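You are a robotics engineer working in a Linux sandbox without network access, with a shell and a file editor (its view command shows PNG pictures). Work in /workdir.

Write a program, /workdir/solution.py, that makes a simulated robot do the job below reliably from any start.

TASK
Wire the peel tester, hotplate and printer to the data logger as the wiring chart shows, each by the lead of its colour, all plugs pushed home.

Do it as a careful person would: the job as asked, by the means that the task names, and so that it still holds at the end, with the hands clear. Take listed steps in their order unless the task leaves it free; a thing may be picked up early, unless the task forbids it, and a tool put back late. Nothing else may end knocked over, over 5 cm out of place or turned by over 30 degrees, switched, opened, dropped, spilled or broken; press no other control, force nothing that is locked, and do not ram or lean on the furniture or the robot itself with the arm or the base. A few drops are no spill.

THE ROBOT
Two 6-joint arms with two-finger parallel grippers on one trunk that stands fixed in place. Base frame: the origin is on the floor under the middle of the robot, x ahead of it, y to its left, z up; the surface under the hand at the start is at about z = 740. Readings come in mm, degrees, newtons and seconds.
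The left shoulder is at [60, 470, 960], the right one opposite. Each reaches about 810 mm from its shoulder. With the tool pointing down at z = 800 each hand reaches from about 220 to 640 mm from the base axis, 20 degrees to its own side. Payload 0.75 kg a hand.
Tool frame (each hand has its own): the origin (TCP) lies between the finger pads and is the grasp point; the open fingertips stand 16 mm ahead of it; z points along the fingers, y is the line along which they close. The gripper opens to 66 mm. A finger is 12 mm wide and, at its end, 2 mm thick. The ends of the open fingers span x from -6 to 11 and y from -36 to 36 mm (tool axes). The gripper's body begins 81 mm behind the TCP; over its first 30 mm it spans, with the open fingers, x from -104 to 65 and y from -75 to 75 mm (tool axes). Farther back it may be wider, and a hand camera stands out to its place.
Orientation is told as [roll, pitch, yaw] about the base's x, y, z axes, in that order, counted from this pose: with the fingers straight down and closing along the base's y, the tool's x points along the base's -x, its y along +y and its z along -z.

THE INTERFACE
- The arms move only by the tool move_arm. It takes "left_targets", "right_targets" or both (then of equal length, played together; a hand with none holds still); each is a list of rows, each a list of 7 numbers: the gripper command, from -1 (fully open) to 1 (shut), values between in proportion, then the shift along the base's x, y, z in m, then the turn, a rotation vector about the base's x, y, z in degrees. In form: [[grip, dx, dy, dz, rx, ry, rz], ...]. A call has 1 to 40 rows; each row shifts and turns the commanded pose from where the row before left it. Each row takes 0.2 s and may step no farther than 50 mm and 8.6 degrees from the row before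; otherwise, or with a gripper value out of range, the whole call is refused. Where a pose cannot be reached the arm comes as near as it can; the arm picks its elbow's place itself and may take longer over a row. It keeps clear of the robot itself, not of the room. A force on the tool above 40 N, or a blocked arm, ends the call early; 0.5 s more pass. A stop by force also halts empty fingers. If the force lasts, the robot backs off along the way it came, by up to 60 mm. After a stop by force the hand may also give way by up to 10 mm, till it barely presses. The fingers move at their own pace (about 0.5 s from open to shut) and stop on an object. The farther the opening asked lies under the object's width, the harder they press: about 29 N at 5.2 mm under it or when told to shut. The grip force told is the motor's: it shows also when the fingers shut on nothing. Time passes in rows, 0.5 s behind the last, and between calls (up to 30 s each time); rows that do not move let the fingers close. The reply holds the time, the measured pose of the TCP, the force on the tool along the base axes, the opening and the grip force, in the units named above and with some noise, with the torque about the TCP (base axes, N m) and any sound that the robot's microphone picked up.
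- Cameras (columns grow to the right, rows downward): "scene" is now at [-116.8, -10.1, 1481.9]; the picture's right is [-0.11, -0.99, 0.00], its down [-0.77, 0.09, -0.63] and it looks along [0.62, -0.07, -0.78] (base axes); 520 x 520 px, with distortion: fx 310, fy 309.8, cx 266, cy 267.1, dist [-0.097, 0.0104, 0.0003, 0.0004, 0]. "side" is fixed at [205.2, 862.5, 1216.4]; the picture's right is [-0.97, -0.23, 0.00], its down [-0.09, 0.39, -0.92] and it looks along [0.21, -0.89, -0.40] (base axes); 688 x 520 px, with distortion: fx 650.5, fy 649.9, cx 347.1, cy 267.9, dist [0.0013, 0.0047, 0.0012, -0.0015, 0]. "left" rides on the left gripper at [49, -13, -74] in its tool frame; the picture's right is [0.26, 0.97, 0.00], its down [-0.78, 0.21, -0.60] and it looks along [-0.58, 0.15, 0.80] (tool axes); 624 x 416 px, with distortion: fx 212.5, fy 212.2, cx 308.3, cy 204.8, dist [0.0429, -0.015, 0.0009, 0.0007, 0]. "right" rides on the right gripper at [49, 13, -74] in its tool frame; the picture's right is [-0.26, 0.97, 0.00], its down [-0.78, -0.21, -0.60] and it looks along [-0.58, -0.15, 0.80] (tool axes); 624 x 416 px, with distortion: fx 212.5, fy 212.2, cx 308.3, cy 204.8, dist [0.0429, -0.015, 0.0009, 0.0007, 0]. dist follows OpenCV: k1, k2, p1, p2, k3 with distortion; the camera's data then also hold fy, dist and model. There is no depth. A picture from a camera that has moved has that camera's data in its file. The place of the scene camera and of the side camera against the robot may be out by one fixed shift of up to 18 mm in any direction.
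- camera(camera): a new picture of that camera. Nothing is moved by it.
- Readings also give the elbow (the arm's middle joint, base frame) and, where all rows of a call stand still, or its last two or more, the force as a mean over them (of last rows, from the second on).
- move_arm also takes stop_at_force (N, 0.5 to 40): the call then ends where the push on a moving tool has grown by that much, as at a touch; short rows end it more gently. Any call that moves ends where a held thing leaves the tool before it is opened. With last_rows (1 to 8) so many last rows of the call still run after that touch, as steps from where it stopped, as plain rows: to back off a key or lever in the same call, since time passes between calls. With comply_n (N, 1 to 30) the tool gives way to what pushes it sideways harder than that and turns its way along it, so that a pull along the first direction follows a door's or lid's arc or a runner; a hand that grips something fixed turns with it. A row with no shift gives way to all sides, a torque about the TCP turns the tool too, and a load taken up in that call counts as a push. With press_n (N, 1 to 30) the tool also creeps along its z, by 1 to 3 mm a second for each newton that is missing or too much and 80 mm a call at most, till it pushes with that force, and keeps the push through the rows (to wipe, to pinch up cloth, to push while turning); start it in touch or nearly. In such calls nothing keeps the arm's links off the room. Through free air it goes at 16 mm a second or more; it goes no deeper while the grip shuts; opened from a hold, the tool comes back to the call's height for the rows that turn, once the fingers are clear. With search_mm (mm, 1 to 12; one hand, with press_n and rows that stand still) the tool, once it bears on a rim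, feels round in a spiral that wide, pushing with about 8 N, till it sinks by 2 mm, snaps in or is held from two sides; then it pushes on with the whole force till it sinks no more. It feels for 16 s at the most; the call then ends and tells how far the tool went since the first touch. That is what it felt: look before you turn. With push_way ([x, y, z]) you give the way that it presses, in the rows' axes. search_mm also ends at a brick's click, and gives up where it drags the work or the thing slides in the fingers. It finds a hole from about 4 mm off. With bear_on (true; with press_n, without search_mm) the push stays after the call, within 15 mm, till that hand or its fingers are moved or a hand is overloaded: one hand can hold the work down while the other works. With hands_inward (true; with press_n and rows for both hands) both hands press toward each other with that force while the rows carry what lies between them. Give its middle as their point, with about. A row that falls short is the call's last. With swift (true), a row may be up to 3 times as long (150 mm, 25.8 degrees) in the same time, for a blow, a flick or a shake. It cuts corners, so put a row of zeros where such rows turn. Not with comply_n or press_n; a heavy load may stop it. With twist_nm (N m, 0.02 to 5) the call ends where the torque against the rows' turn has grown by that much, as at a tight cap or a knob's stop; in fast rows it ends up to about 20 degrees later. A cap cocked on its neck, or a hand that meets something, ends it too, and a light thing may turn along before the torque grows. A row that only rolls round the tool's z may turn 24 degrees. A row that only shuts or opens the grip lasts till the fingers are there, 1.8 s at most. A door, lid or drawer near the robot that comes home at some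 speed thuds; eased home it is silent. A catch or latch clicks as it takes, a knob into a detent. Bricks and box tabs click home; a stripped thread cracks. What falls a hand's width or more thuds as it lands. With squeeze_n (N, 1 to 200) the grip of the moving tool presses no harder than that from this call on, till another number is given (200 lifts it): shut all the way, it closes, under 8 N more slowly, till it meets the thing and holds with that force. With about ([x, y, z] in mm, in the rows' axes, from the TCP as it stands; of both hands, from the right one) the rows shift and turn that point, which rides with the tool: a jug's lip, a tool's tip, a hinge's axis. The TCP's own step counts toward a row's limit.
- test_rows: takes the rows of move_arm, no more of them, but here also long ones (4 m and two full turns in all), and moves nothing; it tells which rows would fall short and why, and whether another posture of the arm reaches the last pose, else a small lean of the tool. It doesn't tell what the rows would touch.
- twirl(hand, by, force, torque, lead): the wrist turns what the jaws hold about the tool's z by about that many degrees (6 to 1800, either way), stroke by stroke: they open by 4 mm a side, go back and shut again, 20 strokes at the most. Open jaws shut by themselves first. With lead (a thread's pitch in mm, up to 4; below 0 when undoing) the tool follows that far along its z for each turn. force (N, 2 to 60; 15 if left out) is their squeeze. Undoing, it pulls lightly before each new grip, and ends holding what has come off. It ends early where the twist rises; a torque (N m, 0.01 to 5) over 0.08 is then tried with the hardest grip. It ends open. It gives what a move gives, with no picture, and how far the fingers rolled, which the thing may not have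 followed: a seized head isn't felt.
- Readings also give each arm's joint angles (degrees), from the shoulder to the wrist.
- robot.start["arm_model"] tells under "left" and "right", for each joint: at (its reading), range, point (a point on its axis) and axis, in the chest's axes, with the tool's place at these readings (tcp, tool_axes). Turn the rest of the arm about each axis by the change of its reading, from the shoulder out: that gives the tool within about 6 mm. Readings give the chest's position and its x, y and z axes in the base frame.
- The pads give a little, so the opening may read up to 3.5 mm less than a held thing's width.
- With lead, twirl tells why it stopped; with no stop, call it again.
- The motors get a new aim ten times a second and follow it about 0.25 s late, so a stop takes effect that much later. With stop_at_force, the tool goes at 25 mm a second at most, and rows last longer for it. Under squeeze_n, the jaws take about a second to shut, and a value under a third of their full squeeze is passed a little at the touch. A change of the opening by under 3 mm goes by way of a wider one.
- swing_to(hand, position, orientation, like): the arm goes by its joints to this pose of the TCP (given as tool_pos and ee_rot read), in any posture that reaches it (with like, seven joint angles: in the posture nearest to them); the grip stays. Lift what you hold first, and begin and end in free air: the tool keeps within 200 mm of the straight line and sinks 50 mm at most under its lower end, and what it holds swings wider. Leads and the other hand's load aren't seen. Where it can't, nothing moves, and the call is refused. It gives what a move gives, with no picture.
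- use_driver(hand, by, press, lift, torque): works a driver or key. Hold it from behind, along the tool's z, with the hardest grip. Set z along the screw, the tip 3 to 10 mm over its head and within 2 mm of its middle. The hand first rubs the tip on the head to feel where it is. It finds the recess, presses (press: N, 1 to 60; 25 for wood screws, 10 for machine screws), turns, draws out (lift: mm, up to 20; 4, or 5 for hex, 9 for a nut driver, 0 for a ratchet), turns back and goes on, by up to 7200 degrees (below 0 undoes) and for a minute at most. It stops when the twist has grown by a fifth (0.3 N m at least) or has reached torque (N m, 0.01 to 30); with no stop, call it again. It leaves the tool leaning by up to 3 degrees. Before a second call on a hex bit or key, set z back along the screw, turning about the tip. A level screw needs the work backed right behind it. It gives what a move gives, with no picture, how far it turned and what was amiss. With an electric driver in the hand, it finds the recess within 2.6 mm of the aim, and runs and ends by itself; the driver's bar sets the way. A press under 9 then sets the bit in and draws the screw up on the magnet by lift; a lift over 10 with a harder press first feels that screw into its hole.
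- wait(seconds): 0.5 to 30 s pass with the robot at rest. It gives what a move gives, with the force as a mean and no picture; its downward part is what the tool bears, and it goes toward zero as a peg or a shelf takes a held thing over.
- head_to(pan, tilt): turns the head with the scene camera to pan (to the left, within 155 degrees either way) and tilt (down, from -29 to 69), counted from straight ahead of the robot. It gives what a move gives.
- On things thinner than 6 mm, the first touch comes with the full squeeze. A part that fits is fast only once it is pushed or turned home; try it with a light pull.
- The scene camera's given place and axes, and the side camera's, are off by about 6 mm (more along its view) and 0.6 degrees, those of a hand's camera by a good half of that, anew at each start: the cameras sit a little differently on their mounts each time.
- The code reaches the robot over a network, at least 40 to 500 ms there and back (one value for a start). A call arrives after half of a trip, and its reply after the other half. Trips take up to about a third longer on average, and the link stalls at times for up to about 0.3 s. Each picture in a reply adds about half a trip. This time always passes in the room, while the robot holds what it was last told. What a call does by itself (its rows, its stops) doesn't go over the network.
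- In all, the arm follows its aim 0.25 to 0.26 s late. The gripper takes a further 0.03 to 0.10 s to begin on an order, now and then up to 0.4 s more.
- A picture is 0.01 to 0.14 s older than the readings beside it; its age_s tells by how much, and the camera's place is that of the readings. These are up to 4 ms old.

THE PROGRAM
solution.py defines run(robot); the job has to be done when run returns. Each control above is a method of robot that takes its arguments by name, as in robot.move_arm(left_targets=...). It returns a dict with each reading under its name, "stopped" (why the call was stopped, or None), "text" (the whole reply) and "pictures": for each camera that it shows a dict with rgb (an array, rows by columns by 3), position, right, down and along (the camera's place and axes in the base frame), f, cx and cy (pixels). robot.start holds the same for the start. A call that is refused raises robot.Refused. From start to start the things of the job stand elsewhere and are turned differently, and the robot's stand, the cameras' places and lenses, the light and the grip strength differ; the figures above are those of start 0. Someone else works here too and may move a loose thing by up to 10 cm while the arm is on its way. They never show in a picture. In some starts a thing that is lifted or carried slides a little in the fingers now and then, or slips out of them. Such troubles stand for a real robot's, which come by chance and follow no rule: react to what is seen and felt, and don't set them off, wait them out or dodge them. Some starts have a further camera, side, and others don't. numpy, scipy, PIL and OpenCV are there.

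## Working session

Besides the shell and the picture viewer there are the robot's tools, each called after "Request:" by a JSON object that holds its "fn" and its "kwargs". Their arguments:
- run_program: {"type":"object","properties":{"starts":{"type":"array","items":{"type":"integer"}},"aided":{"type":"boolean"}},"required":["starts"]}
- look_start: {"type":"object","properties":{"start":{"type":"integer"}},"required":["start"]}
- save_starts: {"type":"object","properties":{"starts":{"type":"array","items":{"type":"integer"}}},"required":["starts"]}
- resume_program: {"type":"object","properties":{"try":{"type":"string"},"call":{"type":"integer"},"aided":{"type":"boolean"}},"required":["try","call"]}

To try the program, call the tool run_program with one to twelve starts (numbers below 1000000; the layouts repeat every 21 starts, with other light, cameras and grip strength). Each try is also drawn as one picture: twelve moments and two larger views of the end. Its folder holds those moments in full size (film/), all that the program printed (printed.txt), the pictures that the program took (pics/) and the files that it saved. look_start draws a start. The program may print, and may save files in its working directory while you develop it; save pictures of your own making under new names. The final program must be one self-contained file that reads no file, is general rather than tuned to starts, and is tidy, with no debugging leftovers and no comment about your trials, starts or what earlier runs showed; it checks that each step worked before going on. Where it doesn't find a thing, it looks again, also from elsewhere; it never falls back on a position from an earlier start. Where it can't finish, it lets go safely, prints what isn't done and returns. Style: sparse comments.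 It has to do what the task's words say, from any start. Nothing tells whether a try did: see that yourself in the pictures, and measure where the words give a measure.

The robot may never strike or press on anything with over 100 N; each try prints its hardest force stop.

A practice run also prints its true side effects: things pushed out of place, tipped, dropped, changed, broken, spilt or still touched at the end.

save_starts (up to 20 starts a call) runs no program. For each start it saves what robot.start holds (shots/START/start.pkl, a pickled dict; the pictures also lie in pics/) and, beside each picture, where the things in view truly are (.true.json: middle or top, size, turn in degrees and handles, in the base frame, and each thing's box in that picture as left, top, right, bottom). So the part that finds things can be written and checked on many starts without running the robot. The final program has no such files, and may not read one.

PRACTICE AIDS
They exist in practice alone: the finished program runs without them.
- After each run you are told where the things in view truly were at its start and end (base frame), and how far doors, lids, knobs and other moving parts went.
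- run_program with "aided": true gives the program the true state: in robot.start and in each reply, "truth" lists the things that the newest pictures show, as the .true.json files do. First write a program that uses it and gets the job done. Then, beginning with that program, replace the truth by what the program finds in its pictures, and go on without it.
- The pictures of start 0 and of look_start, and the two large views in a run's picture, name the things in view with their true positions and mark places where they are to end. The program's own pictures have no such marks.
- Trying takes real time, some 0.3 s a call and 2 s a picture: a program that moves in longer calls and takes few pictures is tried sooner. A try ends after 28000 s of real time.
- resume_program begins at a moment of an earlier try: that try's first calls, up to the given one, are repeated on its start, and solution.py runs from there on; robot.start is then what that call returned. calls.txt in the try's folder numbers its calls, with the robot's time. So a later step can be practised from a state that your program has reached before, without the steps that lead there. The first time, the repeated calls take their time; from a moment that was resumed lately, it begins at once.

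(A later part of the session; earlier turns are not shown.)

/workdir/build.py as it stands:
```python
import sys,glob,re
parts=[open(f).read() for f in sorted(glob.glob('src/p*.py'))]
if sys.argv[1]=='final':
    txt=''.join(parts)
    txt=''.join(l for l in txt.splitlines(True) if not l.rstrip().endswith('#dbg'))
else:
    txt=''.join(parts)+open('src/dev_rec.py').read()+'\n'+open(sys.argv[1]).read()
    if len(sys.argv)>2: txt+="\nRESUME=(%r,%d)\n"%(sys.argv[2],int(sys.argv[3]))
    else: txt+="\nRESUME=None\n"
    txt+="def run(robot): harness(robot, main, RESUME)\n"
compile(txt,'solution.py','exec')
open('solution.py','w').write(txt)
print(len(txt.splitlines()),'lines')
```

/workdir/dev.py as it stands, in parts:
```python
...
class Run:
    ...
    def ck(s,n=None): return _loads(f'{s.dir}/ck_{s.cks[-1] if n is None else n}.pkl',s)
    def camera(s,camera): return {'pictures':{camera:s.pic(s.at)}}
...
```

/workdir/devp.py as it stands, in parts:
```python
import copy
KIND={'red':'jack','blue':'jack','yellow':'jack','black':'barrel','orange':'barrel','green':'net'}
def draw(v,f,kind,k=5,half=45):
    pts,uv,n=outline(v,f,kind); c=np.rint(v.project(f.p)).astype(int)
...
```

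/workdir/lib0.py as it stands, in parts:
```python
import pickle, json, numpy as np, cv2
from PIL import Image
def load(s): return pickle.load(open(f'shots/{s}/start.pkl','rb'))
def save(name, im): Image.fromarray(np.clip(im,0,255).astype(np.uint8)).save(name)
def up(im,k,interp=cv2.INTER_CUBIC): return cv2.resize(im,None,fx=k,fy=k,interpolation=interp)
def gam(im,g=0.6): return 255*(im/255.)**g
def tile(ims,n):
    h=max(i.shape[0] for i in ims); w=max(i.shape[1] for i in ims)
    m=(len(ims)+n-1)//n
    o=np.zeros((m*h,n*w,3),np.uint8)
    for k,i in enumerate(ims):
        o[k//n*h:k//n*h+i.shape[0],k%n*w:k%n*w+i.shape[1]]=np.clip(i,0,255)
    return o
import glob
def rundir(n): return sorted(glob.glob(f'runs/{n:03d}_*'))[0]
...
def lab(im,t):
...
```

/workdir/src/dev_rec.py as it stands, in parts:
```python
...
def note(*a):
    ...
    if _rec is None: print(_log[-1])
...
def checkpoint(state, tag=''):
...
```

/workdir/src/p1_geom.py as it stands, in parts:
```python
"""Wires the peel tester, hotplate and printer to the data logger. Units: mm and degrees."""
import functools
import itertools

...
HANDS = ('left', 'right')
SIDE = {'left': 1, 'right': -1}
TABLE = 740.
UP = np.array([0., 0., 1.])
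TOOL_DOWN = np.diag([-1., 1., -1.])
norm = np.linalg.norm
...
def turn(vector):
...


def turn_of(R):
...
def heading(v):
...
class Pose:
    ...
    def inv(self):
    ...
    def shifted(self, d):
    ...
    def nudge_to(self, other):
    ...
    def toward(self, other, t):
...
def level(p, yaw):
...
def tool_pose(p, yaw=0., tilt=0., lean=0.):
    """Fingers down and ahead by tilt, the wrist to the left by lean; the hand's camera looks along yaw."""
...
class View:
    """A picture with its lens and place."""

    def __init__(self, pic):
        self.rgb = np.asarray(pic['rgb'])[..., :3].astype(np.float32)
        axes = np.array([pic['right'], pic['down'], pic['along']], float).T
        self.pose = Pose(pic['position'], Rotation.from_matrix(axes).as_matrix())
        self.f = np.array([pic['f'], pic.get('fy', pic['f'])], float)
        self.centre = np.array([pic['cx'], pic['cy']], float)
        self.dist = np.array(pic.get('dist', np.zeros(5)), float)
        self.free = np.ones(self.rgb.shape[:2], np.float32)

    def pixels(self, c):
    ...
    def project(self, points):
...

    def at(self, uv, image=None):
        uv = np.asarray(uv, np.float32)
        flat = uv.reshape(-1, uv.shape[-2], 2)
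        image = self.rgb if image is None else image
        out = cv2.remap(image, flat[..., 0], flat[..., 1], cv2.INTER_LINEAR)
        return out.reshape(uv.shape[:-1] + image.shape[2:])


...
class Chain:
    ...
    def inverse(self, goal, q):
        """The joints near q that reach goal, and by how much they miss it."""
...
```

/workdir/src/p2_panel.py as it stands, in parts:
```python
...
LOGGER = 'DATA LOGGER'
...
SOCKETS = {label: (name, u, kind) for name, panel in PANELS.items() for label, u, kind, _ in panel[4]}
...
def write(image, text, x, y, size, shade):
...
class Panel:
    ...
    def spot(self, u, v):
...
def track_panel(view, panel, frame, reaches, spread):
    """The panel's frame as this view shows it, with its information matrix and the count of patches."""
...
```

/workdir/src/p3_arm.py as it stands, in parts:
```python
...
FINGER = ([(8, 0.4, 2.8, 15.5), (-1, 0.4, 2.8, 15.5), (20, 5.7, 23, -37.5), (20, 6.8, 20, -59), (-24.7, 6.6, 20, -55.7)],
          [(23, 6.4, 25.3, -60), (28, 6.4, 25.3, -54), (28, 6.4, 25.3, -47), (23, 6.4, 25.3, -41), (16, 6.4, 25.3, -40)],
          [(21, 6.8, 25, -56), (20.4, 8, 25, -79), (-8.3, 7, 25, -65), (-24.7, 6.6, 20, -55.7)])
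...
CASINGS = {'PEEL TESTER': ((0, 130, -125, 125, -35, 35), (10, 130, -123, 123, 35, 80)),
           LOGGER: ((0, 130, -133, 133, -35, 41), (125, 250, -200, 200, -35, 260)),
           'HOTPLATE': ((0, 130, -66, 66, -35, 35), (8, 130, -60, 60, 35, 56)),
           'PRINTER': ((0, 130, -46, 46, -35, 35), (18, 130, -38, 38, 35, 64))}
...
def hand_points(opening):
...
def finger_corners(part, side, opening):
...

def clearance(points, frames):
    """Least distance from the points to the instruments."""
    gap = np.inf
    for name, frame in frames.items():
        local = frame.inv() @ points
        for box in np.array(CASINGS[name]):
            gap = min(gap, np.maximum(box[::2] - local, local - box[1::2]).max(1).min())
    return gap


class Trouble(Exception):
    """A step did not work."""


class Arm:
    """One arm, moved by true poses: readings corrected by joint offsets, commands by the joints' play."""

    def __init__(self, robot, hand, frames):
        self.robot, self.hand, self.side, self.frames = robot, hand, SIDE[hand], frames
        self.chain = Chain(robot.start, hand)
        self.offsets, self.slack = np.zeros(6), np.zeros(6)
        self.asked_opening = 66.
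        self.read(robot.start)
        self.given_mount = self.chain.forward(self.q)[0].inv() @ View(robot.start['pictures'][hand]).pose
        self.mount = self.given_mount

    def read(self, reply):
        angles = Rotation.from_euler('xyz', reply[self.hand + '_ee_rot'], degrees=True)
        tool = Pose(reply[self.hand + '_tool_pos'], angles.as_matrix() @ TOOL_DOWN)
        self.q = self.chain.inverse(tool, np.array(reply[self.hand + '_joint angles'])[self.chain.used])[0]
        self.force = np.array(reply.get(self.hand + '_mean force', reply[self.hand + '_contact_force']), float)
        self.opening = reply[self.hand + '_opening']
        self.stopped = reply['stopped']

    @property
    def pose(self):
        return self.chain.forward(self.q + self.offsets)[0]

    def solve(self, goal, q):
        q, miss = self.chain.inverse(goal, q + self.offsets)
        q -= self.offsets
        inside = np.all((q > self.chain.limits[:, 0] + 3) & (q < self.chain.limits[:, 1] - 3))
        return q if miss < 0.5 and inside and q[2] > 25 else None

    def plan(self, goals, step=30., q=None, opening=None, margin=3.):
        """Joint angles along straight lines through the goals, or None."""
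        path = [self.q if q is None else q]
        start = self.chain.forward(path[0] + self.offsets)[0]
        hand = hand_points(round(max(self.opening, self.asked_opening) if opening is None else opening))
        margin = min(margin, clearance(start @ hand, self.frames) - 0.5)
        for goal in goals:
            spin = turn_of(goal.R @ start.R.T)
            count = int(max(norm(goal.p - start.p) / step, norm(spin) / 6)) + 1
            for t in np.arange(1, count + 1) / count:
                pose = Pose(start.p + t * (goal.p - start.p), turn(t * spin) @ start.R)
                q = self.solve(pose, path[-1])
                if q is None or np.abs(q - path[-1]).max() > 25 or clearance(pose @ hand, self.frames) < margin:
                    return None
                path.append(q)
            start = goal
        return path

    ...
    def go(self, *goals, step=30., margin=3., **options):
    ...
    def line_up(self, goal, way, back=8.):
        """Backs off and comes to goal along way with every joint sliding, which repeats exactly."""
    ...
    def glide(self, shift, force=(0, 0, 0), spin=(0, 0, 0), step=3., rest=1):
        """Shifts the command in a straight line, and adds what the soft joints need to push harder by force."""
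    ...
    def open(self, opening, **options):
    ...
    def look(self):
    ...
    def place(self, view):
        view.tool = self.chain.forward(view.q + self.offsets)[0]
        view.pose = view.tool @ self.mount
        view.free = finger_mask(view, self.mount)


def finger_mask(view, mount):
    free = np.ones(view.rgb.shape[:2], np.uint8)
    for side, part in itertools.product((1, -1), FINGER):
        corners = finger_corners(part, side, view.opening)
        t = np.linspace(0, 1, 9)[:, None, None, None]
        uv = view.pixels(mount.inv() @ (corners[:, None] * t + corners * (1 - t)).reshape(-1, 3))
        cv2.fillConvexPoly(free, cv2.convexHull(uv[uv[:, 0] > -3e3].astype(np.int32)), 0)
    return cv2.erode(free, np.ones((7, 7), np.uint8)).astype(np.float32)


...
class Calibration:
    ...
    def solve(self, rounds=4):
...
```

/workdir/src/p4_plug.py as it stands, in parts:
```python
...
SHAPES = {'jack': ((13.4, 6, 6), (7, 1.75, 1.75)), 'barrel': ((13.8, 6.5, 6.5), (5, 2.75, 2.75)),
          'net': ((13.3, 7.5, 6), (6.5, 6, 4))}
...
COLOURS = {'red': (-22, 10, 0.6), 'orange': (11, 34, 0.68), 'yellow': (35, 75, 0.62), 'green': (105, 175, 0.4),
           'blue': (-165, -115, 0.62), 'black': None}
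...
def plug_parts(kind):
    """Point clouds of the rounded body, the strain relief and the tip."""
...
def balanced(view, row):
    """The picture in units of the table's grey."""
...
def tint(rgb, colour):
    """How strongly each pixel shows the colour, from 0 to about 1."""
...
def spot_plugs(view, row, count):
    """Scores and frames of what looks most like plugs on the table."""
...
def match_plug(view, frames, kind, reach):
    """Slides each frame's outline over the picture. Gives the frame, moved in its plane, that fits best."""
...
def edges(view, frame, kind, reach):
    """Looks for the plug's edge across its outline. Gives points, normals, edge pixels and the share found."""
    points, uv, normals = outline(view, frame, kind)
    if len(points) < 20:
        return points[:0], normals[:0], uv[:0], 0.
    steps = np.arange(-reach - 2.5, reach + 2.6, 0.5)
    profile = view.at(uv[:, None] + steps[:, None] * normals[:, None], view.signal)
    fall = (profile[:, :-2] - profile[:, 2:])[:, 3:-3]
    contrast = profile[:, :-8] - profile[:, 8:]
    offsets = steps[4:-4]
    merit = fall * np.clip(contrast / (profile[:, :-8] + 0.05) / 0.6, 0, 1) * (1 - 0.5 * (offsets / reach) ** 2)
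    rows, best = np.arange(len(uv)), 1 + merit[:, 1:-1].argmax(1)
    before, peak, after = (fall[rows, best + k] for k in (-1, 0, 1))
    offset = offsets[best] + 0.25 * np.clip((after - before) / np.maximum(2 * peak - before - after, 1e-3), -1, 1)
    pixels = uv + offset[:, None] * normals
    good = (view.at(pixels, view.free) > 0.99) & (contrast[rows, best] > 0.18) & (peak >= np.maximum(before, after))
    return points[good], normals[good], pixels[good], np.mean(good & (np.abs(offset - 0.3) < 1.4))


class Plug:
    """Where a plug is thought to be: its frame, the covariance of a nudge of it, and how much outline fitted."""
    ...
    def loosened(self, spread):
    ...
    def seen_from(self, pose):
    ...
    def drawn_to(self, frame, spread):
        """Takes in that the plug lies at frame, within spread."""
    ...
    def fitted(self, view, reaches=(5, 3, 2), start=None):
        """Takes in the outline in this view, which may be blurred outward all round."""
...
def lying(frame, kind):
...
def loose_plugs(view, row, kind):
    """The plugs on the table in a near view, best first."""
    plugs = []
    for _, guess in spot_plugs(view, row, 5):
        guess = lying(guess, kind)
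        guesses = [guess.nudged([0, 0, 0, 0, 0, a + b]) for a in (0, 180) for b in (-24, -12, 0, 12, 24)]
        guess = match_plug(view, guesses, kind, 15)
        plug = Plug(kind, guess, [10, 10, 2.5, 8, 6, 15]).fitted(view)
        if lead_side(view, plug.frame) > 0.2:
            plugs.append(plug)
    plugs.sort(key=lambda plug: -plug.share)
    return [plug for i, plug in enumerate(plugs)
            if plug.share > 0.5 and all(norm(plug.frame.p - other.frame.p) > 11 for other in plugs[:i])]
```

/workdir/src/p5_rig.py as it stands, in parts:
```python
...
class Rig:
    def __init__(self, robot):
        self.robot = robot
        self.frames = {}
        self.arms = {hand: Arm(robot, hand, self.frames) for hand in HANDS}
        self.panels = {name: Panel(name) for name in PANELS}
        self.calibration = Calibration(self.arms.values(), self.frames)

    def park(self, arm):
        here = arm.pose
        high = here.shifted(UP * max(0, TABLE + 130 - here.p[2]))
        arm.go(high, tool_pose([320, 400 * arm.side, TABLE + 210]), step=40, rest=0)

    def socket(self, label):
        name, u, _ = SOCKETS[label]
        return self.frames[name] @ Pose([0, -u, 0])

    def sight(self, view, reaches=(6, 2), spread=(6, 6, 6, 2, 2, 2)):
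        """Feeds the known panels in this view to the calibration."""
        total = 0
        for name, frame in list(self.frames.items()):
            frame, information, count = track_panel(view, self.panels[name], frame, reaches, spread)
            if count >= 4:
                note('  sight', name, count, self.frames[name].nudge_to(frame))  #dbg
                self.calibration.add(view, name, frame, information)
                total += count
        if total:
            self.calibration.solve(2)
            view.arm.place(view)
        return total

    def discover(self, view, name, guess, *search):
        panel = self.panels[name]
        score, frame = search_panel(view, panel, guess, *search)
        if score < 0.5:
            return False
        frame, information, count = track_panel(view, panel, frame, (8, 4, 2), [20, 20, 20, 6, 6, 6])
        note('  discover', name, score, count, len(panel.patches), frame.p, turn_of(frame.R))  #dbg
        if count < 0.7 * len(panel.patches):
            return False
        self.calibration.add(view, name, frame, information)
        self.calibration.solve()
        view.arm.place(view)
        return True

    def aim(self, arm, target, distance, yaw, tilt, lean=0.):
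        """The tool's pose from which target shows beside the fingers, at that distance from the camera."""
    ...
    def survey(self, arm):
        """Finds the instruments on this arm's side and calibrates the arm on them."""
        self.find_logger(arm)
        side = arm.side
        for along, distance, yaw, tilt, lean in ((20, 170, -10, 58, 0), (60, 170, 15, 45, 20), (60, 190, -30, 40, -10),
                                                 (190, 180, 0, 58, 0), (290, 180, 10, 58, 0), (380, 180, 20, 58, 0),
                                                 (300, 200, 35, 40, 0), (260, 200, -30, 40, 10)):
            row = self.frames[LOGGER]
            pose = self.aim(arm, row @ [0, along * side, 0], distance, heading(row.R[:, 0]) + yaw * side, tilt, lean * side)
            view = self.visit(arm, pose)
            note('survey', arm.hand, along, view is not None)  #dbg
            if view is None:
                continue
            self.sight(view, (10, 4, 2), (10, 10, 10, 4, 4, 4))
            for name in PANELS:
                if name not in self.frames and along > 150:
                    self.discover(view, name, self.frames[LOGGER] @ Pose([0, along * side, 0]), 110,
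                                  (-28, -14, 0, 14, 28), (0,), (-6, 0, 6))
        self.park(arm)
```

View /workdir/v/a.png

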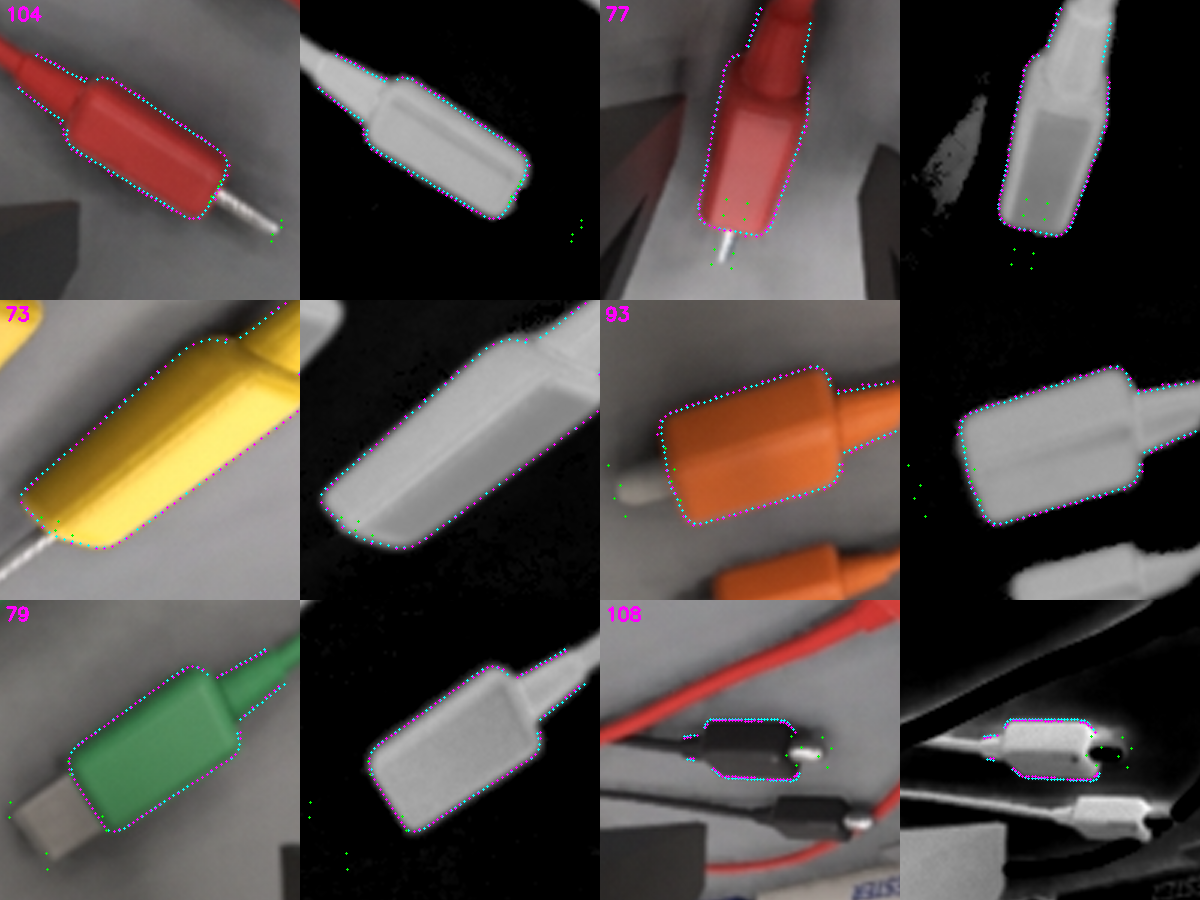

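```bash
cd /workdir && python3 - <<'E'
s=open('src/p4_plug.py').read()
s=s.replace('''    rows, best = np.arange(len(uv)), 1 + merit[:, 1:-1].argmax(1)
''','''    peaks = fall[:, 1:-1] >= np.maximum(fall[:, :-2], fall[:, 2:])
    rows, best = np.arange(len(uv)), 1 + (merit[:, 1:-1] * peaks).argmax(1)
''')
s=s.replace("(peak >= np.maximum(before, after))","peaks[rows, best - 1]")
s=s.replace("if plug.share > 0.5 and","if plug.share > 0.6 and")
open('src/p4_plug.py','w').write(s)

s=open('src/p1_geom.py').read()
s=s.replace("import functools\n","import copy\nimport functools\n")
s=s.replace('''    def __init__(self, pic):
''','''    def __init__(self, pic, reach=260.):
        self.range = reach
''')
open('src/p1_geom.py','w').write(s)

s=open('src/p3_arm.py').read()
a=s.index('def clearance('); b=s.index('class Trouble')
s=s[:a]+'''def clearance(points, obstacles):
    """Least distance from the points to the obstacles, each a frame and boxes in it, or to 2 mm under the table."""
    gap = points[:, 2].min() - TABLE + 2
    for frame, boxes in obstacles.values():
        local = frame.inv() @ points
        for box in np.array(boxes):
            gap = min(gap, np.maximum(box[::2] - local, local - box[1::2]).max(1).min())
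    return gap


'''+s[b:]
s=s.replace('''    def __init__(self, robot, hand, frames):
        self.robot, self.hand, self.side, self.frames = robot, hand, SIDE[hand], frames
''','''    def __init__(self, robot, hand, obstacles):
        self.robot, self.hand, self.side, self.obstacles = robot, hand, SIDE[hand], obstacles
        self.held = None
''')
s=s.replace('''        margin = min(margin, clearance(start @ hand, self.frames) - 0.5)
''','''        if self.held and q is None:
            hand = np.r_[hand, self.held.frame @ plug_parts(self.held.kind)[2]]
        margin = min(margin, clearance(start @ hand, self.obstacles) - 0.5)
''')
s=s.replace("clearance(pose @ hand, self.frames) < margin","clearance(pose @ hand, self.obstacles) < margin")
s=s.replace('''    def plan(self, goals''','''    def reach(self, goal, opening, margin=3.):
        """Joint angles for goal, if the arm gets there with the elbow bent and the hand clear."""
        q = self.solve(goal, self.chain.q0)
        if q is not None and q[2] > 32 and clearance(goal @ hand_points(opening), self.obstacles) >= margin:
            return q

    def plan(self, goals''')
s=s.replace('''        view.free = finger_mask(view, self.mount)


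def finger_mask(view, mount):
    free = np.ones(view.rgb.shape[:2], np.uint8)
    for side, part in itertools.product((1, -1), FINGER):
        corners = finger_corners(part, side, view.opening)
        t = np.linspace(0, 1, 9)[:, None, None, None]
        uv = view.pixels(mount.inv() @ (corners[:, None] * t + corners * (1 - t)).reshape(-1, 3))
        cv2.fillConvexPoly(free, cv2.convexHull(uv[uv[:, 0] > -3e3].astype(np.int32)), 0)
    return cv2.erode(free, np.ones((7, 7), np.uint8)).astype(np.float32)
''','''        view.free[:] = 1
        t = np.linspace(0, 1, 9)[:, None, None, None]
        for side, part in itertools.product((1, -1), FINGER):
            corners = finger_corners(part, side, view.opening)
            view.hide(view.tool @ (corners[:, None] * t + corners * (1 - t)).reshape(-1, 3))
''')
open('src/p3_arm.py','w').write(s)

s=open('src/p1_geom.py').read()
s=s.replace('''    def at(self, uv''','''    def hide(self, points, rim=3):
        """Marks the hull of the points as not free."""
        uv = self.project(points)
        uv = uv[uv[:, 0] > -3e3]
        if len(uv) > 2:
            hull = cv2.convexHull(np.rint(uv).astype(np.int32))
            cv2.fillConvexPoly(self.free, hull, 0)
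            cv2.polylines(self.free, [hull], True, 0, 2 * rim + 1)

    def at(self, uv''')
open('src/p1_geom.py','w').write(s)

s=open('src/p5_rig.py').read()
s=s.replace('''        self.frames = {}
        self.arms = {hand: Arm(robot, hand, self.frames) for hand in HANDS}
''','''        self.frames, self.obstacles = {}, {}
        self.arms = {hand: Arm(robot, hand, self.obstacles) for hand in HANDS}
''')
s=s.replace('''            self.calibration.solve(2)
            view.arm.place(view)
''','''            self.calibrate(view)
''').replace('''        self.calibration.solve()
        view.arm.place(view)
        return True
''','''        self.calibrate(view)
        return True

    def calibrate(self, view):
        self.calibration.solve()
        self.obstacles.update({name: (frame, CASINGS[name]) for name, frame in self.frames.items()})
        view.arm.place(view)
''')
s=s.replace("(300, 200, 35, 40, 0), (260, 200, -30, 40, 10)):","(300, 200, 35, 40, 0), (330, 200, -25, 45, 0)):")
s=s.replace('''    def socket(self, label):''','''    @property
    def row(self):
        return self.frames[LOGGER]

    def socket(self, label):''')
open('src/p5_rig.py','w').write(s)
E
cat > src/p6_job.py <<'E'

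# ---------------------------------------------------------------- wiring

TILT = 15.
GRIP_OPENING = 30
STANDOFF = 14.
SPOT = (-170, -140, -200, -115)


def grasp(tilt=TILT, lean=0., back=False):
    """The tool's pose in the frame of the plug that it is to grasp."""
    turned = Pose(UP * 0.16 * abs(lean), turn([-lean, 0, 0]) @ turn([0, 0, 180 * back]))
    return turned @ tool_pose([-4 - 0.27 * (tilt - TILT), 0, 11.7 - 0.1 * (tilt - TILT)], 0, tilt)


def seat(socket, kind, gap=0., roll=0.):
    """A plug's frame on the socket's axis, that far from home."""
    return socket @ Pose([-SHAPES[kind][0][0] - gap, 0, 0], turn([roll, 0, 0]))


def tip_length(kind):
    return 2 * SHAPES[kind][1][0]


class Job(Rig):
    def __init__(self, robot):
        super().__init__(robot)
        self.plugged = {}

    def coloured(self, view, colour):
        """A copy of the view with this colour's signal, and with the plugs in the sockets left out."""
        view = copy.copy(view)
        view.signal, view.free = tint(balanced(view, self.row), colour), view.free.copy()
        for label in self.plugged:
            kind = SOCKETS[label][2]
            view.hide(seat(self.socket(label), kind) @ np.concatenate(plug_parts(kind)), 1)
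        return view

    def overview(self):
        for arm in self.arms.values():
            self.park(arm)
        return View(self.robot.camera(camera='scene')['pictures']['scene'], np.inf)

    def travel(self, arm, goal, step=40., **options):
        """Goes to goal, straight if that is clear, else over the instruments."""
        here = arm.pose
        for height, back in itertools.product((0, 45, 80, 120, 170), (0, 40, 90)):
            ends = [Pose([*(p.p - back * self.row.R[:, 0])[:2], max(p.p[2], TABLE + height)], p.R) for p in (here, goal)]
            if arm.plan(ends + [goal], step) is not None:
                return arm.go(*[p for p, q in zip(ends, (here, goal)) if norm(p.p - q.p) > 1], goal, step=step, **options)
        raise Trouble('the %s arm has no way there' % arm.hand)

    def peek(self, frame, arms, yaws, distance=135.):
        """A near view of this place, along the first of the headings that works."""
        for yaw, tilt, arm in itertools.product(yaws, (35, 22, 48), arms):
            pose = self.aim(arm, frame.p, distance, yaw, tilt)
            if arm.reach(pose, 66, 10) is not None:
                for other in self.arms.values():
                    if other is not arm:
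                        self.park(other)
                arm.asked_opening = 66.
                self.travel(arm, pose, rest=2)
                return arm.look()

    def nearer(self, point):
        return sorted(self.arms.values(), key=lambda arm: norm(arm.chain.points[0] - point))

    def find_plugs(self, colour, kind):
        """Yields the loose plugs of this colour, view by view: first where the head sees some, then all over."""
        self.scene = self.overview()
        hints = [frame for _, frame in spot_plugs(self.coloured(self.scene, colour), self.row, 5)]
        note('hints', colour, [(f.p[:2].round(), round(heading(f.R[:, 0]))) for f in hints])  #dbg
        hints += [lying(self.row @ Pose([x, y, 0]), kind) for y in range(-480, 481, 160) for x in (-70, -160, -250)]
        for hint in hints:
            arms = self.nearer(hint.p)[:1]
            across = heading(hint.R[:, 0]) + 90
            yaws = sorted(range(-75, 76, 25), key=lambda yaw: abs(yaw) / 300 - abs(np.cos(np.radians(yaw - across))))
            view = self.peek(hint, arms, yaws)
            if view is not None:
                plugs = loose_plugs(self.coloured(view, colour), self.row, kind)
                note('plugs', [(p.frame.p.round(1), turn_of(p.frame.R).round(), round(p.share, 2)) for p in plugs])  #dbg
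                if plugs:
                    yield view, plugs

    def fitting_roll(self, arm, label, tool):
        """The least roll at which the arm, holding a plug by this grasp, gets it into the socket."""
        kind = SOCKETS[label][2]
        for roll in (0,) if kind == 'net' else (0, 7, 14, 21, 28, 35):
            roll *= -arm.side
            if arm.reach(seat(self.socket(label), kind, -2, roll) @ tool, 22, 1) is not None:
                return roll

    def direct_ways(self, frame, labels, arms):
        """Costs, arms, grasps and sockets by which a plug lying there goes straight in."""
        for arm, tilt, lean in itertools.product(arms, (TILT, 7, 23), (0, 6, -6)):
            tool = grasp(tilt, lean)
            if self.can_grasp(arm, frame @ tool):
                for label in labels:
                    roll = self.fitting_roll(arm, label, tool)
                    if roll is not None:
                        yield abs(tilt - TILT) / 4 + abs(lean) / 2 + abs(roll) / 30, arm, tool, label
                        if tilt == TILT and lean == 0:
                            labels = [other for other in labels if other != label]

    def can_grasp(self, arm, pose):
        return arm.reach(pose, GRIP_OPENING, 2) is not None and arm.reach(pose.shifted(30 * UP), GRIP_OPENING) is not None

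    def any_grasps(self, frame):
        for lean, back, tilt in itertools.product((0, 8, -8, 16, -16, 25, -25, 33, -33), (0, 1), (TILT, 3, 27, -10)):
            for arm in self.nearer(frame.p):
                if self.can_grasp(arm, frame @ grasp(tilt, lean, back)):
                    yield 8 + abs(lean) / 4, arm, grasp(tilt, lean, back), None

    def clutter(self, view):
        rgb = balanced(view, self.row)
        return np.max([np.clip(tint(rgb, colour) - (0.6 if colour == 'black' else 0.2), 0, 0.5) for colour in COLOURS], 0) * 2

    def choose(self, view, plugs, labels):
        clutter, ways = self.clutter(view), []
        for plug in plugs:
            frame = self.settled(plug).frame
            crowd = sum(self.finger_room(view, clutter, plug, side)[0] for side in (1, -1))
            options = list(self.direct_ways(frame, labels, self.arms.values()))
            options = options or list(itertools.islice(self.any_grasps(frame), 1))
            near_row = (self.row.inv() @ frame.p)[0] / 200
            ways += [(cost + 10 * crowd - near_row + 0.3 * labels.index(label or labels[0]), plug, arm, tool, label)
                     for cost, arm, tool, label in options]
        return min(ways, key=lambda way: way[0])[1:] if ways else None

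    @staticmethod
    def finger_room(view, clutter, plug, side):
        """How cluttered the best place for a finger on that side is, and its gap from the plug."""
        half = SHAPES[plug.kind][0]
        x, y = np.meshgrid(np.linspace(-9, 3, 5), (0, 1.5, 3))
        view = copy.copy(view)
        view.free = view.free.copy()
        view.hide(plug.frame @ np.concatenate(plug_parts(plug.kind)[:2]), 2)
        costs = []
        for gap in (7, 5, 9, 3.5, 2, 0.5):
            uv = view.project(plug.frame @ np.stack([x, side * (y + half[1] + gap), np.zeros_like(x)], -1))
            seen = view.at(uv, view.free) > 0.99
            costs.append((np.mean(np.where(seen, view.at(uv, clutter), 0.3)) + 0.015 * abs(gap - 7), gap))
        return min(costs)

    @staticmethod
    def settled(plug):
        """Takes the plug to lie flat on the table, as far as the views agree with that."""
        flat = lying(plug.frame, plug.kind)
        off, spread = np.abs(plug.frame.nudge_to(flat)), np.sqrt(np.diag(plug.cover))
        fits = off < np.maximum(2 * spread, [0, 0, 2, 10, 3, 0])
        return plug.drawn_to(flat, np.where(fits, [1e3, 1e3, 0.8 if fits[3:5].all() else 1e3, 1, 0.7, 1e3], 1e3))

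    def pick(self, arm, plug, tool, colour):
        """Grasps the plug and lifts it."""
        for other in self.arms.values():
            if other is not arm:
                self.park(other)
        arm.asked_opening = GRIP_OPENING
        self.travel(arm, (self.settled(plug).frame @ tool).shifted(28 * UP), rest=2)
        view = self.coloured(arm.look(), colour)
        plug = plug.loosened([1, 1, 1, 0.3, 0.3, 0.3])
        plug = plug.fitted(view, start=match_plug(view, [plug.frame], plug.kind, 12))
        note('above', plug.frame.p, turn_of(lying(plug.frame, plug.kind).R.T @ plug.frame.R), np.sqrt(np.diag(plug.cover)), plug.share)  #dbg
        if plug.share < 0.5:
            raise Trouble('the %s plug is no longer there' % colour)
        plug = self.settled(plug)
        clutter = self.clutter(view)
        left, right = (self.finger_room(view, clutter, plug, side)[1] for side in (1, -1))
        arm.asked_opening = 2 * SHAPES[plug.kind][0][1] + left + right
        goal = plug.frame @ Pose([0, (left - right) / 2, 0]) @ tool
        arm.go(goal.shifted(15 * UP), rest=0)
        arm.go(goal.shifted(11 * UP), rest=1)
        for _ in range(2):
            miss = arm.line_up(goal, -UP, 11)
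            if norm(miss) < 1.8:
                break
        note('down', miss, left, right, arm.force)  #dbg
        self.close(arm, plug, colour)
        arm.go(arm.pose.shifted(45 * UP), step=15, margin=-5, rest=0)
        self.check_hold(arm)

    def close(self, arm, plug, colour):
        """Shuts the fingers on the plug and measures how it sits between them."""
        arm.held = plug.seen_from(arm.pose)
        arm.open(0)
        self.check_hold(arm)
        frame = arm.held.frame
        ahead = frame.R[:, 0] * [1, 0, 1] / norm(frame.R[::2, 0])
        across = np.array([0, np.sign(frame.R[1, 1]), 0])
        centred = Pose(frame.p * [1, 0, 1], np.array([ahead, across, np.cross(ahead, across)]).T)
        arm.held = Plug(plug.kind, centred, arm.held.cover * np.outer(*[[1, 0, 1, 0, 1, 0]] * 2)).loosened([0.3, 1, 0.3, 1.5, 0.7, 0.7])
        before = arm.held
        arm.held = self.in_hand(arm, arm.look(), colour, arm.held)
        note('hold', arm.opening, arm.held.frame.p, before.frame.nudge_to(arm.held.frame), np.sqrt(np.diag(arm.held.cover)), arm.held.share)  #dbg

    def check_hold(self, arm):
        if not -4 < arm.opening - 2 * SHAPES[arm.held.kind][0][1] < 2.5:
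            raise Trouble('the fingers are %.1f mm apart, not on a plug' % arm.opening)

    def in_hand(self, arm, view, colour, guess, reaches=(4, 2, 2)):
        view = self.coloured(view, colour)
        if colour != 'black':
            view.free[:] = 1
        view.pose = arm.mount
        return guess.fitted(view, reaches)

    def put_down(self, arm, labels):
        """Lays the held plug on a clear spot, if it can be, where an arm can take it straight to a socket."""
        tool, kind, here = arm.held.frame.inv(), arm.held.kind, self.row.inv() @ (arm.pose @ arm.held.frame)
        clutter = cv2.GaussianBlur(self.clutter(self.scene), (0, 0), 6)
        spots = []
        for x, y, yaw in itertools.product(SPOT, range(-400, 401, 40), (0, 45, -45, 90, -90, 135, -135)):
            frame = lying(self.row @ level([x, y, 0], yaw), kind)
            cost = norm(here.p[:2] - [x, y]) / 300 + abs(yaw) / 60 + 15 * self.scene.at(self.scene.project(frame.p[None]), clutter)[0]
            spots.append((cost, frame))
        reachable = (frame for _, frame in sorted(spots, key=lambda spot: spot[0]) if self.can_grasp(arm, (frame @ tool).shifted(4 * UP)))
        reachable = list(itertools.islice(reachable, 150))
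        good = (frame for frame in reachable if any(cost < 1.5 for cost, *_ in self.direct_ways(frame, labels, self.arms.values())))
        frame = next(good, None) or min(reachable, key=lambda frame: frame.R[0, 0] * -1)
        goal = frame @ tool
        goal = goal.shifted(UP * max(1, TABLE + 1.5 - (goal @ hand_points(GRIP_OPENING))[:, 2].min()))
        note('put down', frame.p, heading(frame.R[:, 0]))  #dbg
        self.travel(arm, goal.shifted(50 * UP), step=25, rest=0)
        arm.go(goal, step=10, margin=-5)
        self.release(arm)

    def release(self, arm):
        arm.held = None
        arm.open(max(arm.opening + 10, 22))
        pose = arm.pose
        arm.go(pose.shifted(-25 * pose.R[:, 2]), pose.shifted(-25 * pose.R[:, 2] + 25 * UP), step=13, margin=-20, rest=0)

    def sight_socket(self, arm, label, colour):
        """Looks past the held plug. Gives the socket's frame as seen from here, and notes a slip in the fingers."""
        view = arm.look()
        self.check_hold(arm)
        before = arm.held
        steady = self.in_hand(arm, view, colour, before.loosened([0.05, 0.05, 0.05, 0.1, 0.1, 0.1]))
        slipped = self.in_hand(arm, view, colour, before.loosened([2.5, 0.2, 2, 0.5, 10, 0.3]), (14, 9, 5, 3, 2))
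        change = before.frame.nudge_to(slipped.frame)
        note('  slip?', before.frame.nudge_to(steady.frame), steady.share, change, slipped.share)  #dbg
        if slipped.share > steady.share + 0.08 or (norm(change[[0, 2]]) > 0.8 or abs(change[4]) > 2.5) and slipped.share >= steady.share - 0.02:
            arm.held = slipped
        for part in plug_parts(arm.held.kind):
            view.hide(view.tool @ arm.held.frame @ part, 2)
        name = SOCKETS[label][0]
        lever = self.frames[name].inv() @ self.socket(label)
        frame, information, count = track_panel(view, self.panels[name], self.frames[name], (4, 2), (1.2, 1.2, 1.2, 0.15, 0.15, 0.15))
        note('  socket', count, self.socket(label).nudge_to(frame @ lever))  #dbg
        return frame @ lever

    def insert(self, arm, label, colour):
        kind, length = arm.held.kind, tip_length(arm.held.kind)
        roll = self.fitting_roll(arm, label, arm.held.frame.inv())
        if roll is None:
            raise Trouble('%s is out of reach' % label)
        place = lambda socket, gap, off=(0, 0): seat(socket @ Pose([0, *off]), kind, gap, roll) @ arm.held.frame.inv()
        socket = self.socket(label)
        self.travel(arm, place(socket, length + 40, (0, 25)), step=25, rest=2)
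        view = arm.look()
        self.check_hold(arm)
        view.hide(view.tool @ arm.held.frame @ np.concatenate(plug_parts(kind)))
        self.sight(view, (4, 2), (3, 3, 3, 1, 1, 1))
        socket = self.socket(label)
        arm.go(place(socket, length + STANDOFF + 8), step=15, rest=0)
        for off in ((0, 0), (0, 1.6), (0, -1.6), (1.6, 0), (-1.6, 0), (0, 3), (0, -3)):
            arm.line_up(place(socket, length + STANDOFF), socket.R[:, 0])
            socket = self.sight_socket(arm, label, colour)
            checkpoint(self, 'insert ' + label)  #dbg
            if self.push(arm, socket @ Pose([0, *off]), roll):
                self.in_hand_note(arm, colour)  #dbg
                self.release(arm)
                self.plugged[label] = colour
                self.obstacles[label] = (self.socket(label), [(-42, 0, -8, 8, -8, 8)])
                return
        raise Trouble('the %s plug did not go into %s' % (colour, label))

    def in_hand_note(self, arm, colour):  #dbg
        after = self.in_hand(arm, arm.look(), colour, arm.held.loosened([2.5, 0.2, 2, 0.5, 10, 0.3]), (14, 9, 5, 3, 2))  #dbg
        note('  after', arm.held.frame.nudge_to(after.frame), after.share)  #dbg

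    def push(self, arm, socket, roll):
        """Feeds the plug into the socket in short steps until it snaps home; else draws it out again."""
        kind, way = arm.held.kind, socket.R[:, 0]
        length, home = tip_length(kind), seat(socket, kind, 0, roll)
        tip = Pose([SHAPES[kind][0][0] + length, 0, 0])
        where = lambda: (socket.inv() @ arm.pose @ arm.held.frame @ tip).p
        for depth in (-10, -7, -4.5, -2.5):
            off = where()
            arm.glide(socket.R @ np.r_[depth - off[0], -0.7 * off[1:]])
        force = short = 0.
        snapped = False
        for _ in range(22):
            off = where()
            more = np.clip(short, -2, 4)
            force += more
            reply = arm.glide(socket.R @ np.r_[2.5 - short, -(0.5 if off[0] < 3 else 0.25) * off[1:]], more * way)
            short = off[0] + 2.5 - where()[0]
            note('    %.1f' % force, where(), arm.force, reply.get('heard') or '')  #dbg
            if snapped:
                break
            snapped = 'snap' in str(reply.get('heard'))
            if force > (6 if where()[0] < 3 else 20) and not snapped:
                break
        arm.glide(-short * way, -force * way)
        if not snapped:
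            self.in_hand_note(arm, self.colour)  #dbg
            for _ in range(8):
                off = where()
                if off[0] < -6:
                    break
                arm.glide(-min(off[0] + 9, 8) * way)
        return snapped

    def recover(self, labels):
        """Frees the hands after a step that failed."""
        for arm in self.arms.values():
            try:
                if arm.held and arm.opening > 6:
                    arm.go(arm.pose.shifted(-10 * self.row.R[:, 0] + 20 * UP), margin=-20, rest=0)
                    self.put_down(arm, labels)
            except Trouble:
                pass
            if arm.asked_opening < 10 or arm.stopped:
                self.release(arm)

    def wire(self, colour, labels):
        kind = SOCKETS[labels[0]][2]
        self.colour = colour  #dbg
        for _ in range(12):
            empty = [label for label in labels if label not in self.plugged]
            if not empty:
                return
            checkpoint(self, '%s %s' % (colour, empty))  #dbg
            try:
                ways = (self.choose(view, plugs, empty) for view, plugs in self.find_plugs(colour, kind))
                way = next(filter(None, ways), None)
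                if way is None:
                    return
                plug, arm, tool, label = way
                note('way', arm.hand, label, plug.frame.p, turn_of(tool.R @ TOOL_DOWN))  #dbg
                self.pick(arm, plug, tool, colour)
                if label:
                    self.insert(arm, label, colour)
                else:
                    self.put_down(arm, empty)
            except Trouble as trouble:
                note('TROUBLE', trouble)  #dbg
                self.recover(empty)
E
python3 - <<'E'
s=open('/workdir/src/p5_rig.py').read()
s=s.replace('''        here = arm.pose
        high = here.shifted(UP * max(0, TABLE + 130 - here.p[2]))
        arm.go(high, tool_pose([320, 400 * arm.side, TABLE + 210]), step=40, rest=0)
''','''        here, rest = arm.pose, tool_pose([320, 400 * arm.side, TABLE + 210])
        if norm(here.p - rest.p) > 40:
            self.travel(arm, rest, low=130, rest=0)

    def travel(self, arm, goal, step=40., low=0., **options):
        """Goes to goal, straight if that is clear, else higher up or farther back."""
        here = arm.pose
        for height, back in itertools.product((low, low + 45, 80, 120, 170, 0), (0, 40, 90)):
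            ends = [Pose([p.p[0] - back, p.p[1], max(p.p[2], TABLE + height)], p.R) for p in (here, goal)]
            goals = [p for p, q in zip(ends, (here, goal)) if norm(p.p - q.p) > 1] + [goal]
            if arm.plan(goals, step) is not None:
                return arm.go(*goals, step=step, **options)
        raise Trouble('the %s arm has no way there' % arm.hand)
''')
open('/workdir/src/p5_rig.py','w').write(s)
s=open('/workdir/src/p6_job.py').read()
a=s.index('    def travel('); b=s.index('    def peek(')
s=s[:a]+s[b:]
open('/workdir/src/p6_job.py','w').write(s)
E
cat > e5.py <<'E'
CHART = [('red', 'LOAD', 'CH 2'), ('black', 'MOTOR', 'OUT 1'), ('orange', 'HEATER', 'OUT 2'), ('green', 'DATA', 'NET'), ('yellow', 'CH 3', 'PROBE'), ('blue', 'CH 1', 'TRAVEL')]
def main(robot, job=None):
    if job is None:
        job = Job(robot)
        for a in job.arms.values(): job.park(a)
        for a in job.arms.values(): job.survey(a)
        for n, f in job.frames.items(): note(n, f.p, heading(f.R[:, 0]))
    for colour, *labels in CHART[:NLEADS]:
        job.wire(colour, labels)
    job.overview()
    print(job.plugged)
NLEADS=1
E
python3 build.py e5.py
```

```text
1326 lines
```

Request:
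{"fn": "run_program", "kwargs": {"starts": [1]}}

```text
start 1: the program ran to its end; ended at 80 s after 49 calls; force stops 0; side effects: none; picture: runs/011_start1/film.png
truly, at the start (base frame, mm): red lead middle [470.0, 255.0, 744.0]; red plug middle [444.0, 401.0, 746.0], turned 3.0 degrees; red plug middle [484.0, 404.0, 746.0], turned 3.0 degrees; blue lead middle [286.0, -138.0, 742.0]; blue plug middle [273.0, -289.0, 746.0], turned -177.0 degrees; blue plug middle [313.0, -287.0, 746.0], turned -177.0 degrees; black lead middle [398.0, 169.0, 743.0]; black plug middle [457.0, 306.0, 746.0], turned -29.0 degrees; black plug middle [492.0, 285.0, 746.0], turned -28.0 degrees; yellow lead middle [369.0, 207.0, 744.0]; yellow plug middle [339.0, 355.0, 746.0], turned 4.0 degrees; yellow plug middle [378.0, 359.0, 746.0], turned 4.0 degrees; orange lead middle [484.0, -212.0, 742.0]; orange plug middle [460.0, -354.0, 746.0], turned 167.0 degrees; orange plug middle [499.0, -363.0, 746.0], turned 167.0 degrees; green lead middle [350.0, -131.0, 742.0]
truly, at the end (base frame, mm): red lead middle [470.0, 255.0, 744.0]; red plug middle [444.0, 401.0, 746.0], turned 3.0 degrees; red plug middle [484.0, 404.0, 746.0], turned 3.0 degrees; blue lead middle [286.0, -138.0, 742.0]; blue plug middle [273.0, -289.0, 746.0], turned -177.0 degrees; blue plug middle [313.0, -287.0, 746.0], turned -177.0 degrees; black lead middle [398.0, 169.0, 743.0]; black plug middle [457.0, 306.0, 746.0], turned -29.0 degrees; black plug middle [492.0, 285.0, 746.0], turned -28.0 degrees; yellow lead middle [369.0, 207.0, 744.0]; yellow plug middle [339.0, 355.0, 746.0], turned 4.0 degrees; yellow plug middle [378.0, 359.0, 746.0], turned 4.0 degrees; orange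 lead middle [484.0, -212.0, 742.0]; orange plug middle [460.0, -354.0, 746.0], turned 167.0 degrees; orange plug middle [499.0, -363.0, 746.0], turned 167.0 degrees; green lead middle [350.0, -131.0, 742.0]
{}
```

```bash
cd /workdir && cat $(ls -d runs/* | tail -1)/log.txt | grep -v "sight\|survey" | cut -c1-220 | head -120
```

```text
[4]  discover DATA LOGGER 0.73 24 24 [548.85  8.77 788.01] [-2.82 -0.69 3.84]
[12]  discover PEEL TESTER 0.87 15 15 [542.21 288.8 775.29] [-0.04 -0.09 -0.06]
[12]  discover HOTPLATE 0.79 3 11 [543.78 300.11 774.5 ] [-1.64 4.31 -4.87]
[12]  discover PRINTER 0.73 1 7 [575.06 282.47 761.86] [11.02 2.14 -1.66]
[14]  discover HOTPLATE 0.78 3 11 [550.27 300.99 771.68] [-1.09 19.2 -4.88]
[14]  discover PRINTER 0.73 2 7 [547.56 275.65 772.06] [ 0.19 -0.19 0.23]
[16]  discover HOTPLATE 0.78 2 11 [553.07 297.37 770.65] [ 0.18 -0.  0.69]
[16]  discover PRINTER 0.67 0 7 [541.74 329.95 775.15] [0.  0.  0.07]
[18]  discover HOTPLATE 0.77 3 11 [547.64 303.48 769.6 ] [-1.53 4.39 -2.01]
[18]  discover PRINTER 0.72 2 7 [548.62 272.3 768.36] [16.18 1.91 15.03]
[21]  discover DATA LOGGER 0.73 24 24 [530.15 10.7 782.64] [ 1.65 -0.66 0.47]
[29]  discover HOTPLATE 0.82 11 11 [ 535.62 -234.05 775.11] [ 0.2  0.4 -0.33]
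[29]  discover PRINTER 0.61 1 7 [ 542.63 -268.73 771.74] [0.  0.  5.52]
[31]  discover PRINTER 0.90 7 7 [ 534.31 -378.51 775.24] [ 0.16 0.06 -0.22]
[36] DATA LOGGER [538.03 -3.66 774.94] -0.47
[36] PEEL TESTER [540.05 286.09 774.93] -0.55
[36] HOTPLATE [ 536.21 -234.11 775.25] -0.64
[36] PRINTER [ 534.43 -378.8  775.4 ] -0.47
[36] checkpoint red ['LOAD', 'CH 2']
[37] hints red [(array([451., 413.]), 90), (array([491., 415.]), 90), (array([453., 385.]), -75), (array([491., 387.]), -90), (array([432., 261.]), -105)]
[37] TROUBLE the left arm has no way there
[37] checkpoint red ['LOAD', 'CH 2']
[38] hints red [(array([451., 413.]), 90), (array([491., 415.]), 90), (array([453., 385.]), -75), (array([491., 387.]), -90), (array([432., 261.]), -105)]
[38] TROUBLE the left arm has no way there
[38] checkpoint red ['LOAD', 'CH 2']
[39] hints red [(array([451., 413.]), 90), (array([491., 415.]), 90), (array([453., 385.]), -75), (array([491., 387.]), -90), (array([432., 261.]), -105)]
[39] TROUBLE the left arm has no way there
[39] checkpoint red ['LOAD', 'CH 2']
[40] hints red [(array([451., 413.]), 90), (array([491., 415.]), 90), (array([453., 385.]), -75), (array([491., 387.]), -90), (array([440., 291.]), 75)]
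[40] TROUBLE the left arm has no way there
[40] checkpoint red ['LOAD', 'CH 2']
[41] hints red [(array([451., 413.]), 90), (array([491., 415.]), 90), (array([453., 385.]), -75), (array([491., 387.]), -90), (array([432., 263.]), -105)]
[41] TROUBLE the left arm has no way there
[41] checkpoint red ['LOAD', 'CH 2']
[42] hints red [(array([451., 413.]), 90), (array([491., 415.]), 90), (array([453., 385.]), -75), (array([491., 387.]), -90), (array([432., 263.]), -105)]
[42] TROUBLE the left arm has no way there
[42] checkpoint red ['LOAD', 'CH 2']
[43] hints red [(array([451., 413.]), 90), (array([491., 415.]), 90), (array([453., 385.]), -75), (array([491., 387.]), -90), (array([440., 291.]), 75)]
[43] TROUBLE the left arm has no way there
[43] checkpoint red ['LOAD', 'CH 2']
[44] hints red [(array([451., 413.]), 90), (array([491., 415.]), 90), (array([453., 385.]), -75), (array([491., 387.]), -90), (array([432., 263.]), -105)]
[44] TROUBLE the left arm has no way there
[44] checkpoint red ['LOAD', 'CH 2']
[45] hints red [(array([451., 413.]), 90), (array([491., 415.]), 90), (array([453., 385.]), -75), (array([491., 387.]), -90), (array([432., 263.]), -105)]
[45] TROUBLE the left arm has no way there
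[45] checkpoint red ['LOAD', 'CH 2']
[46] hints red [(array([451., 413.]), 90), (array([491., 415.]), 90), (array([453., 385.]), -75), (array([491., 387.]), -90), (array([432., 261.]), -105)]
[46] TROUBLE the left arm has no way there
[46] checkpoint red ['LOAD', 'CH 2']
[47] hints red [(array([451., 413.]), 90), (array([491., 415.]), 90), (array([453., 385.]), -75), (array([491., 387.]), -90), (array([432., 263.]), -105)]
[47] TROUBLE the left arm has no way there
[47] checkpoint red ['LOAD', 'CH 2']
[48] hints red [(array([451., 413.]), 90), (array([491., 415.]), 90), (array([453., 385.]), -75), (array([491., 387.]), -90), (array([440., 291.]), 75)]
[48] TROUBLE the left arm has no way there
[49] wall 152.07 in calls 109.12
```

```bash
cd /workdir && cat > t5.py <<'E'
exec(open('dev.py').read())
job=Run('011').ck(36); a=job.arms['left']
print(a.q,a.chain.q0,a.chain.points)
for yaw,tilt in ((0,35),(0,22),(-25,35),(25,35)):
    p=job.aim(a,np.array([451,413,747.]),135,yaw,tilt); print(p.p,a.reach(p,66,10),clearance(p@hand_points(66),a.obstacles), a.solve(p,a.q))
    for t in np.linspace(0,1,6): x=a.pose.toward(p,t); print('   ',a.chain.inverse(x,a.q),clearance(x@hand_points(66),a.obstacles))
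    break
E
python3 t5.py
```

```text
[ 14.07 -13.17 124.56   1.25  70.48  18.6 ] [60.89 18.69 65.43  0.01 96.88 60.64] [[  60.   469.9  912. ]
 [  60.   469.9  960.1]
 [ 134.2  336.6 1225.2]
 [ 231.   162.8 1245.7]
 [ 279.4   75.9 1255.9]
 [ 278.5   77.5 1151.2]]
[434.89 429.62 808.04] [   8.36   13.11  139.36 -145.91   11.25  157.55] 52.34987339395616 [   8.36   13.11  139.36 -145.88   11.24  157.52]
    (array([ 14.5 , -13.08, 124.84,   1.11,  68.25,  14.61]), np.float64(0.00014174736609449696)) 199.6299098511642
    (array([ 13.47, -10.87, 129.15,  -1.01,  54.95,  14.4 ]), np.float64(0.022511546544175427)) 170.1554839885929
    (array([ 12.39,  -7.4 , 133.14,  -3.67,  40.69,  15.19]), np.float64(0.004654277565983211)) 140.29159795598412
    (array([ 11.25,  -2.35, 136.49,  -8.46,  25.53,  18.42]), np.float64(0.0038669389795438864)) 110.70113412033152
    (array([ 10.05,   4.53, 138.8 , -26.57,  10.15,  35.22]), np.float64(0.020365239861618097)) 81.38748831864018
    (array([   8.79,   13.2 ,  139.64, -146.02,    9.01,  153.53]), np.float64(0.009101838605414768)) 52.34987339395616
```

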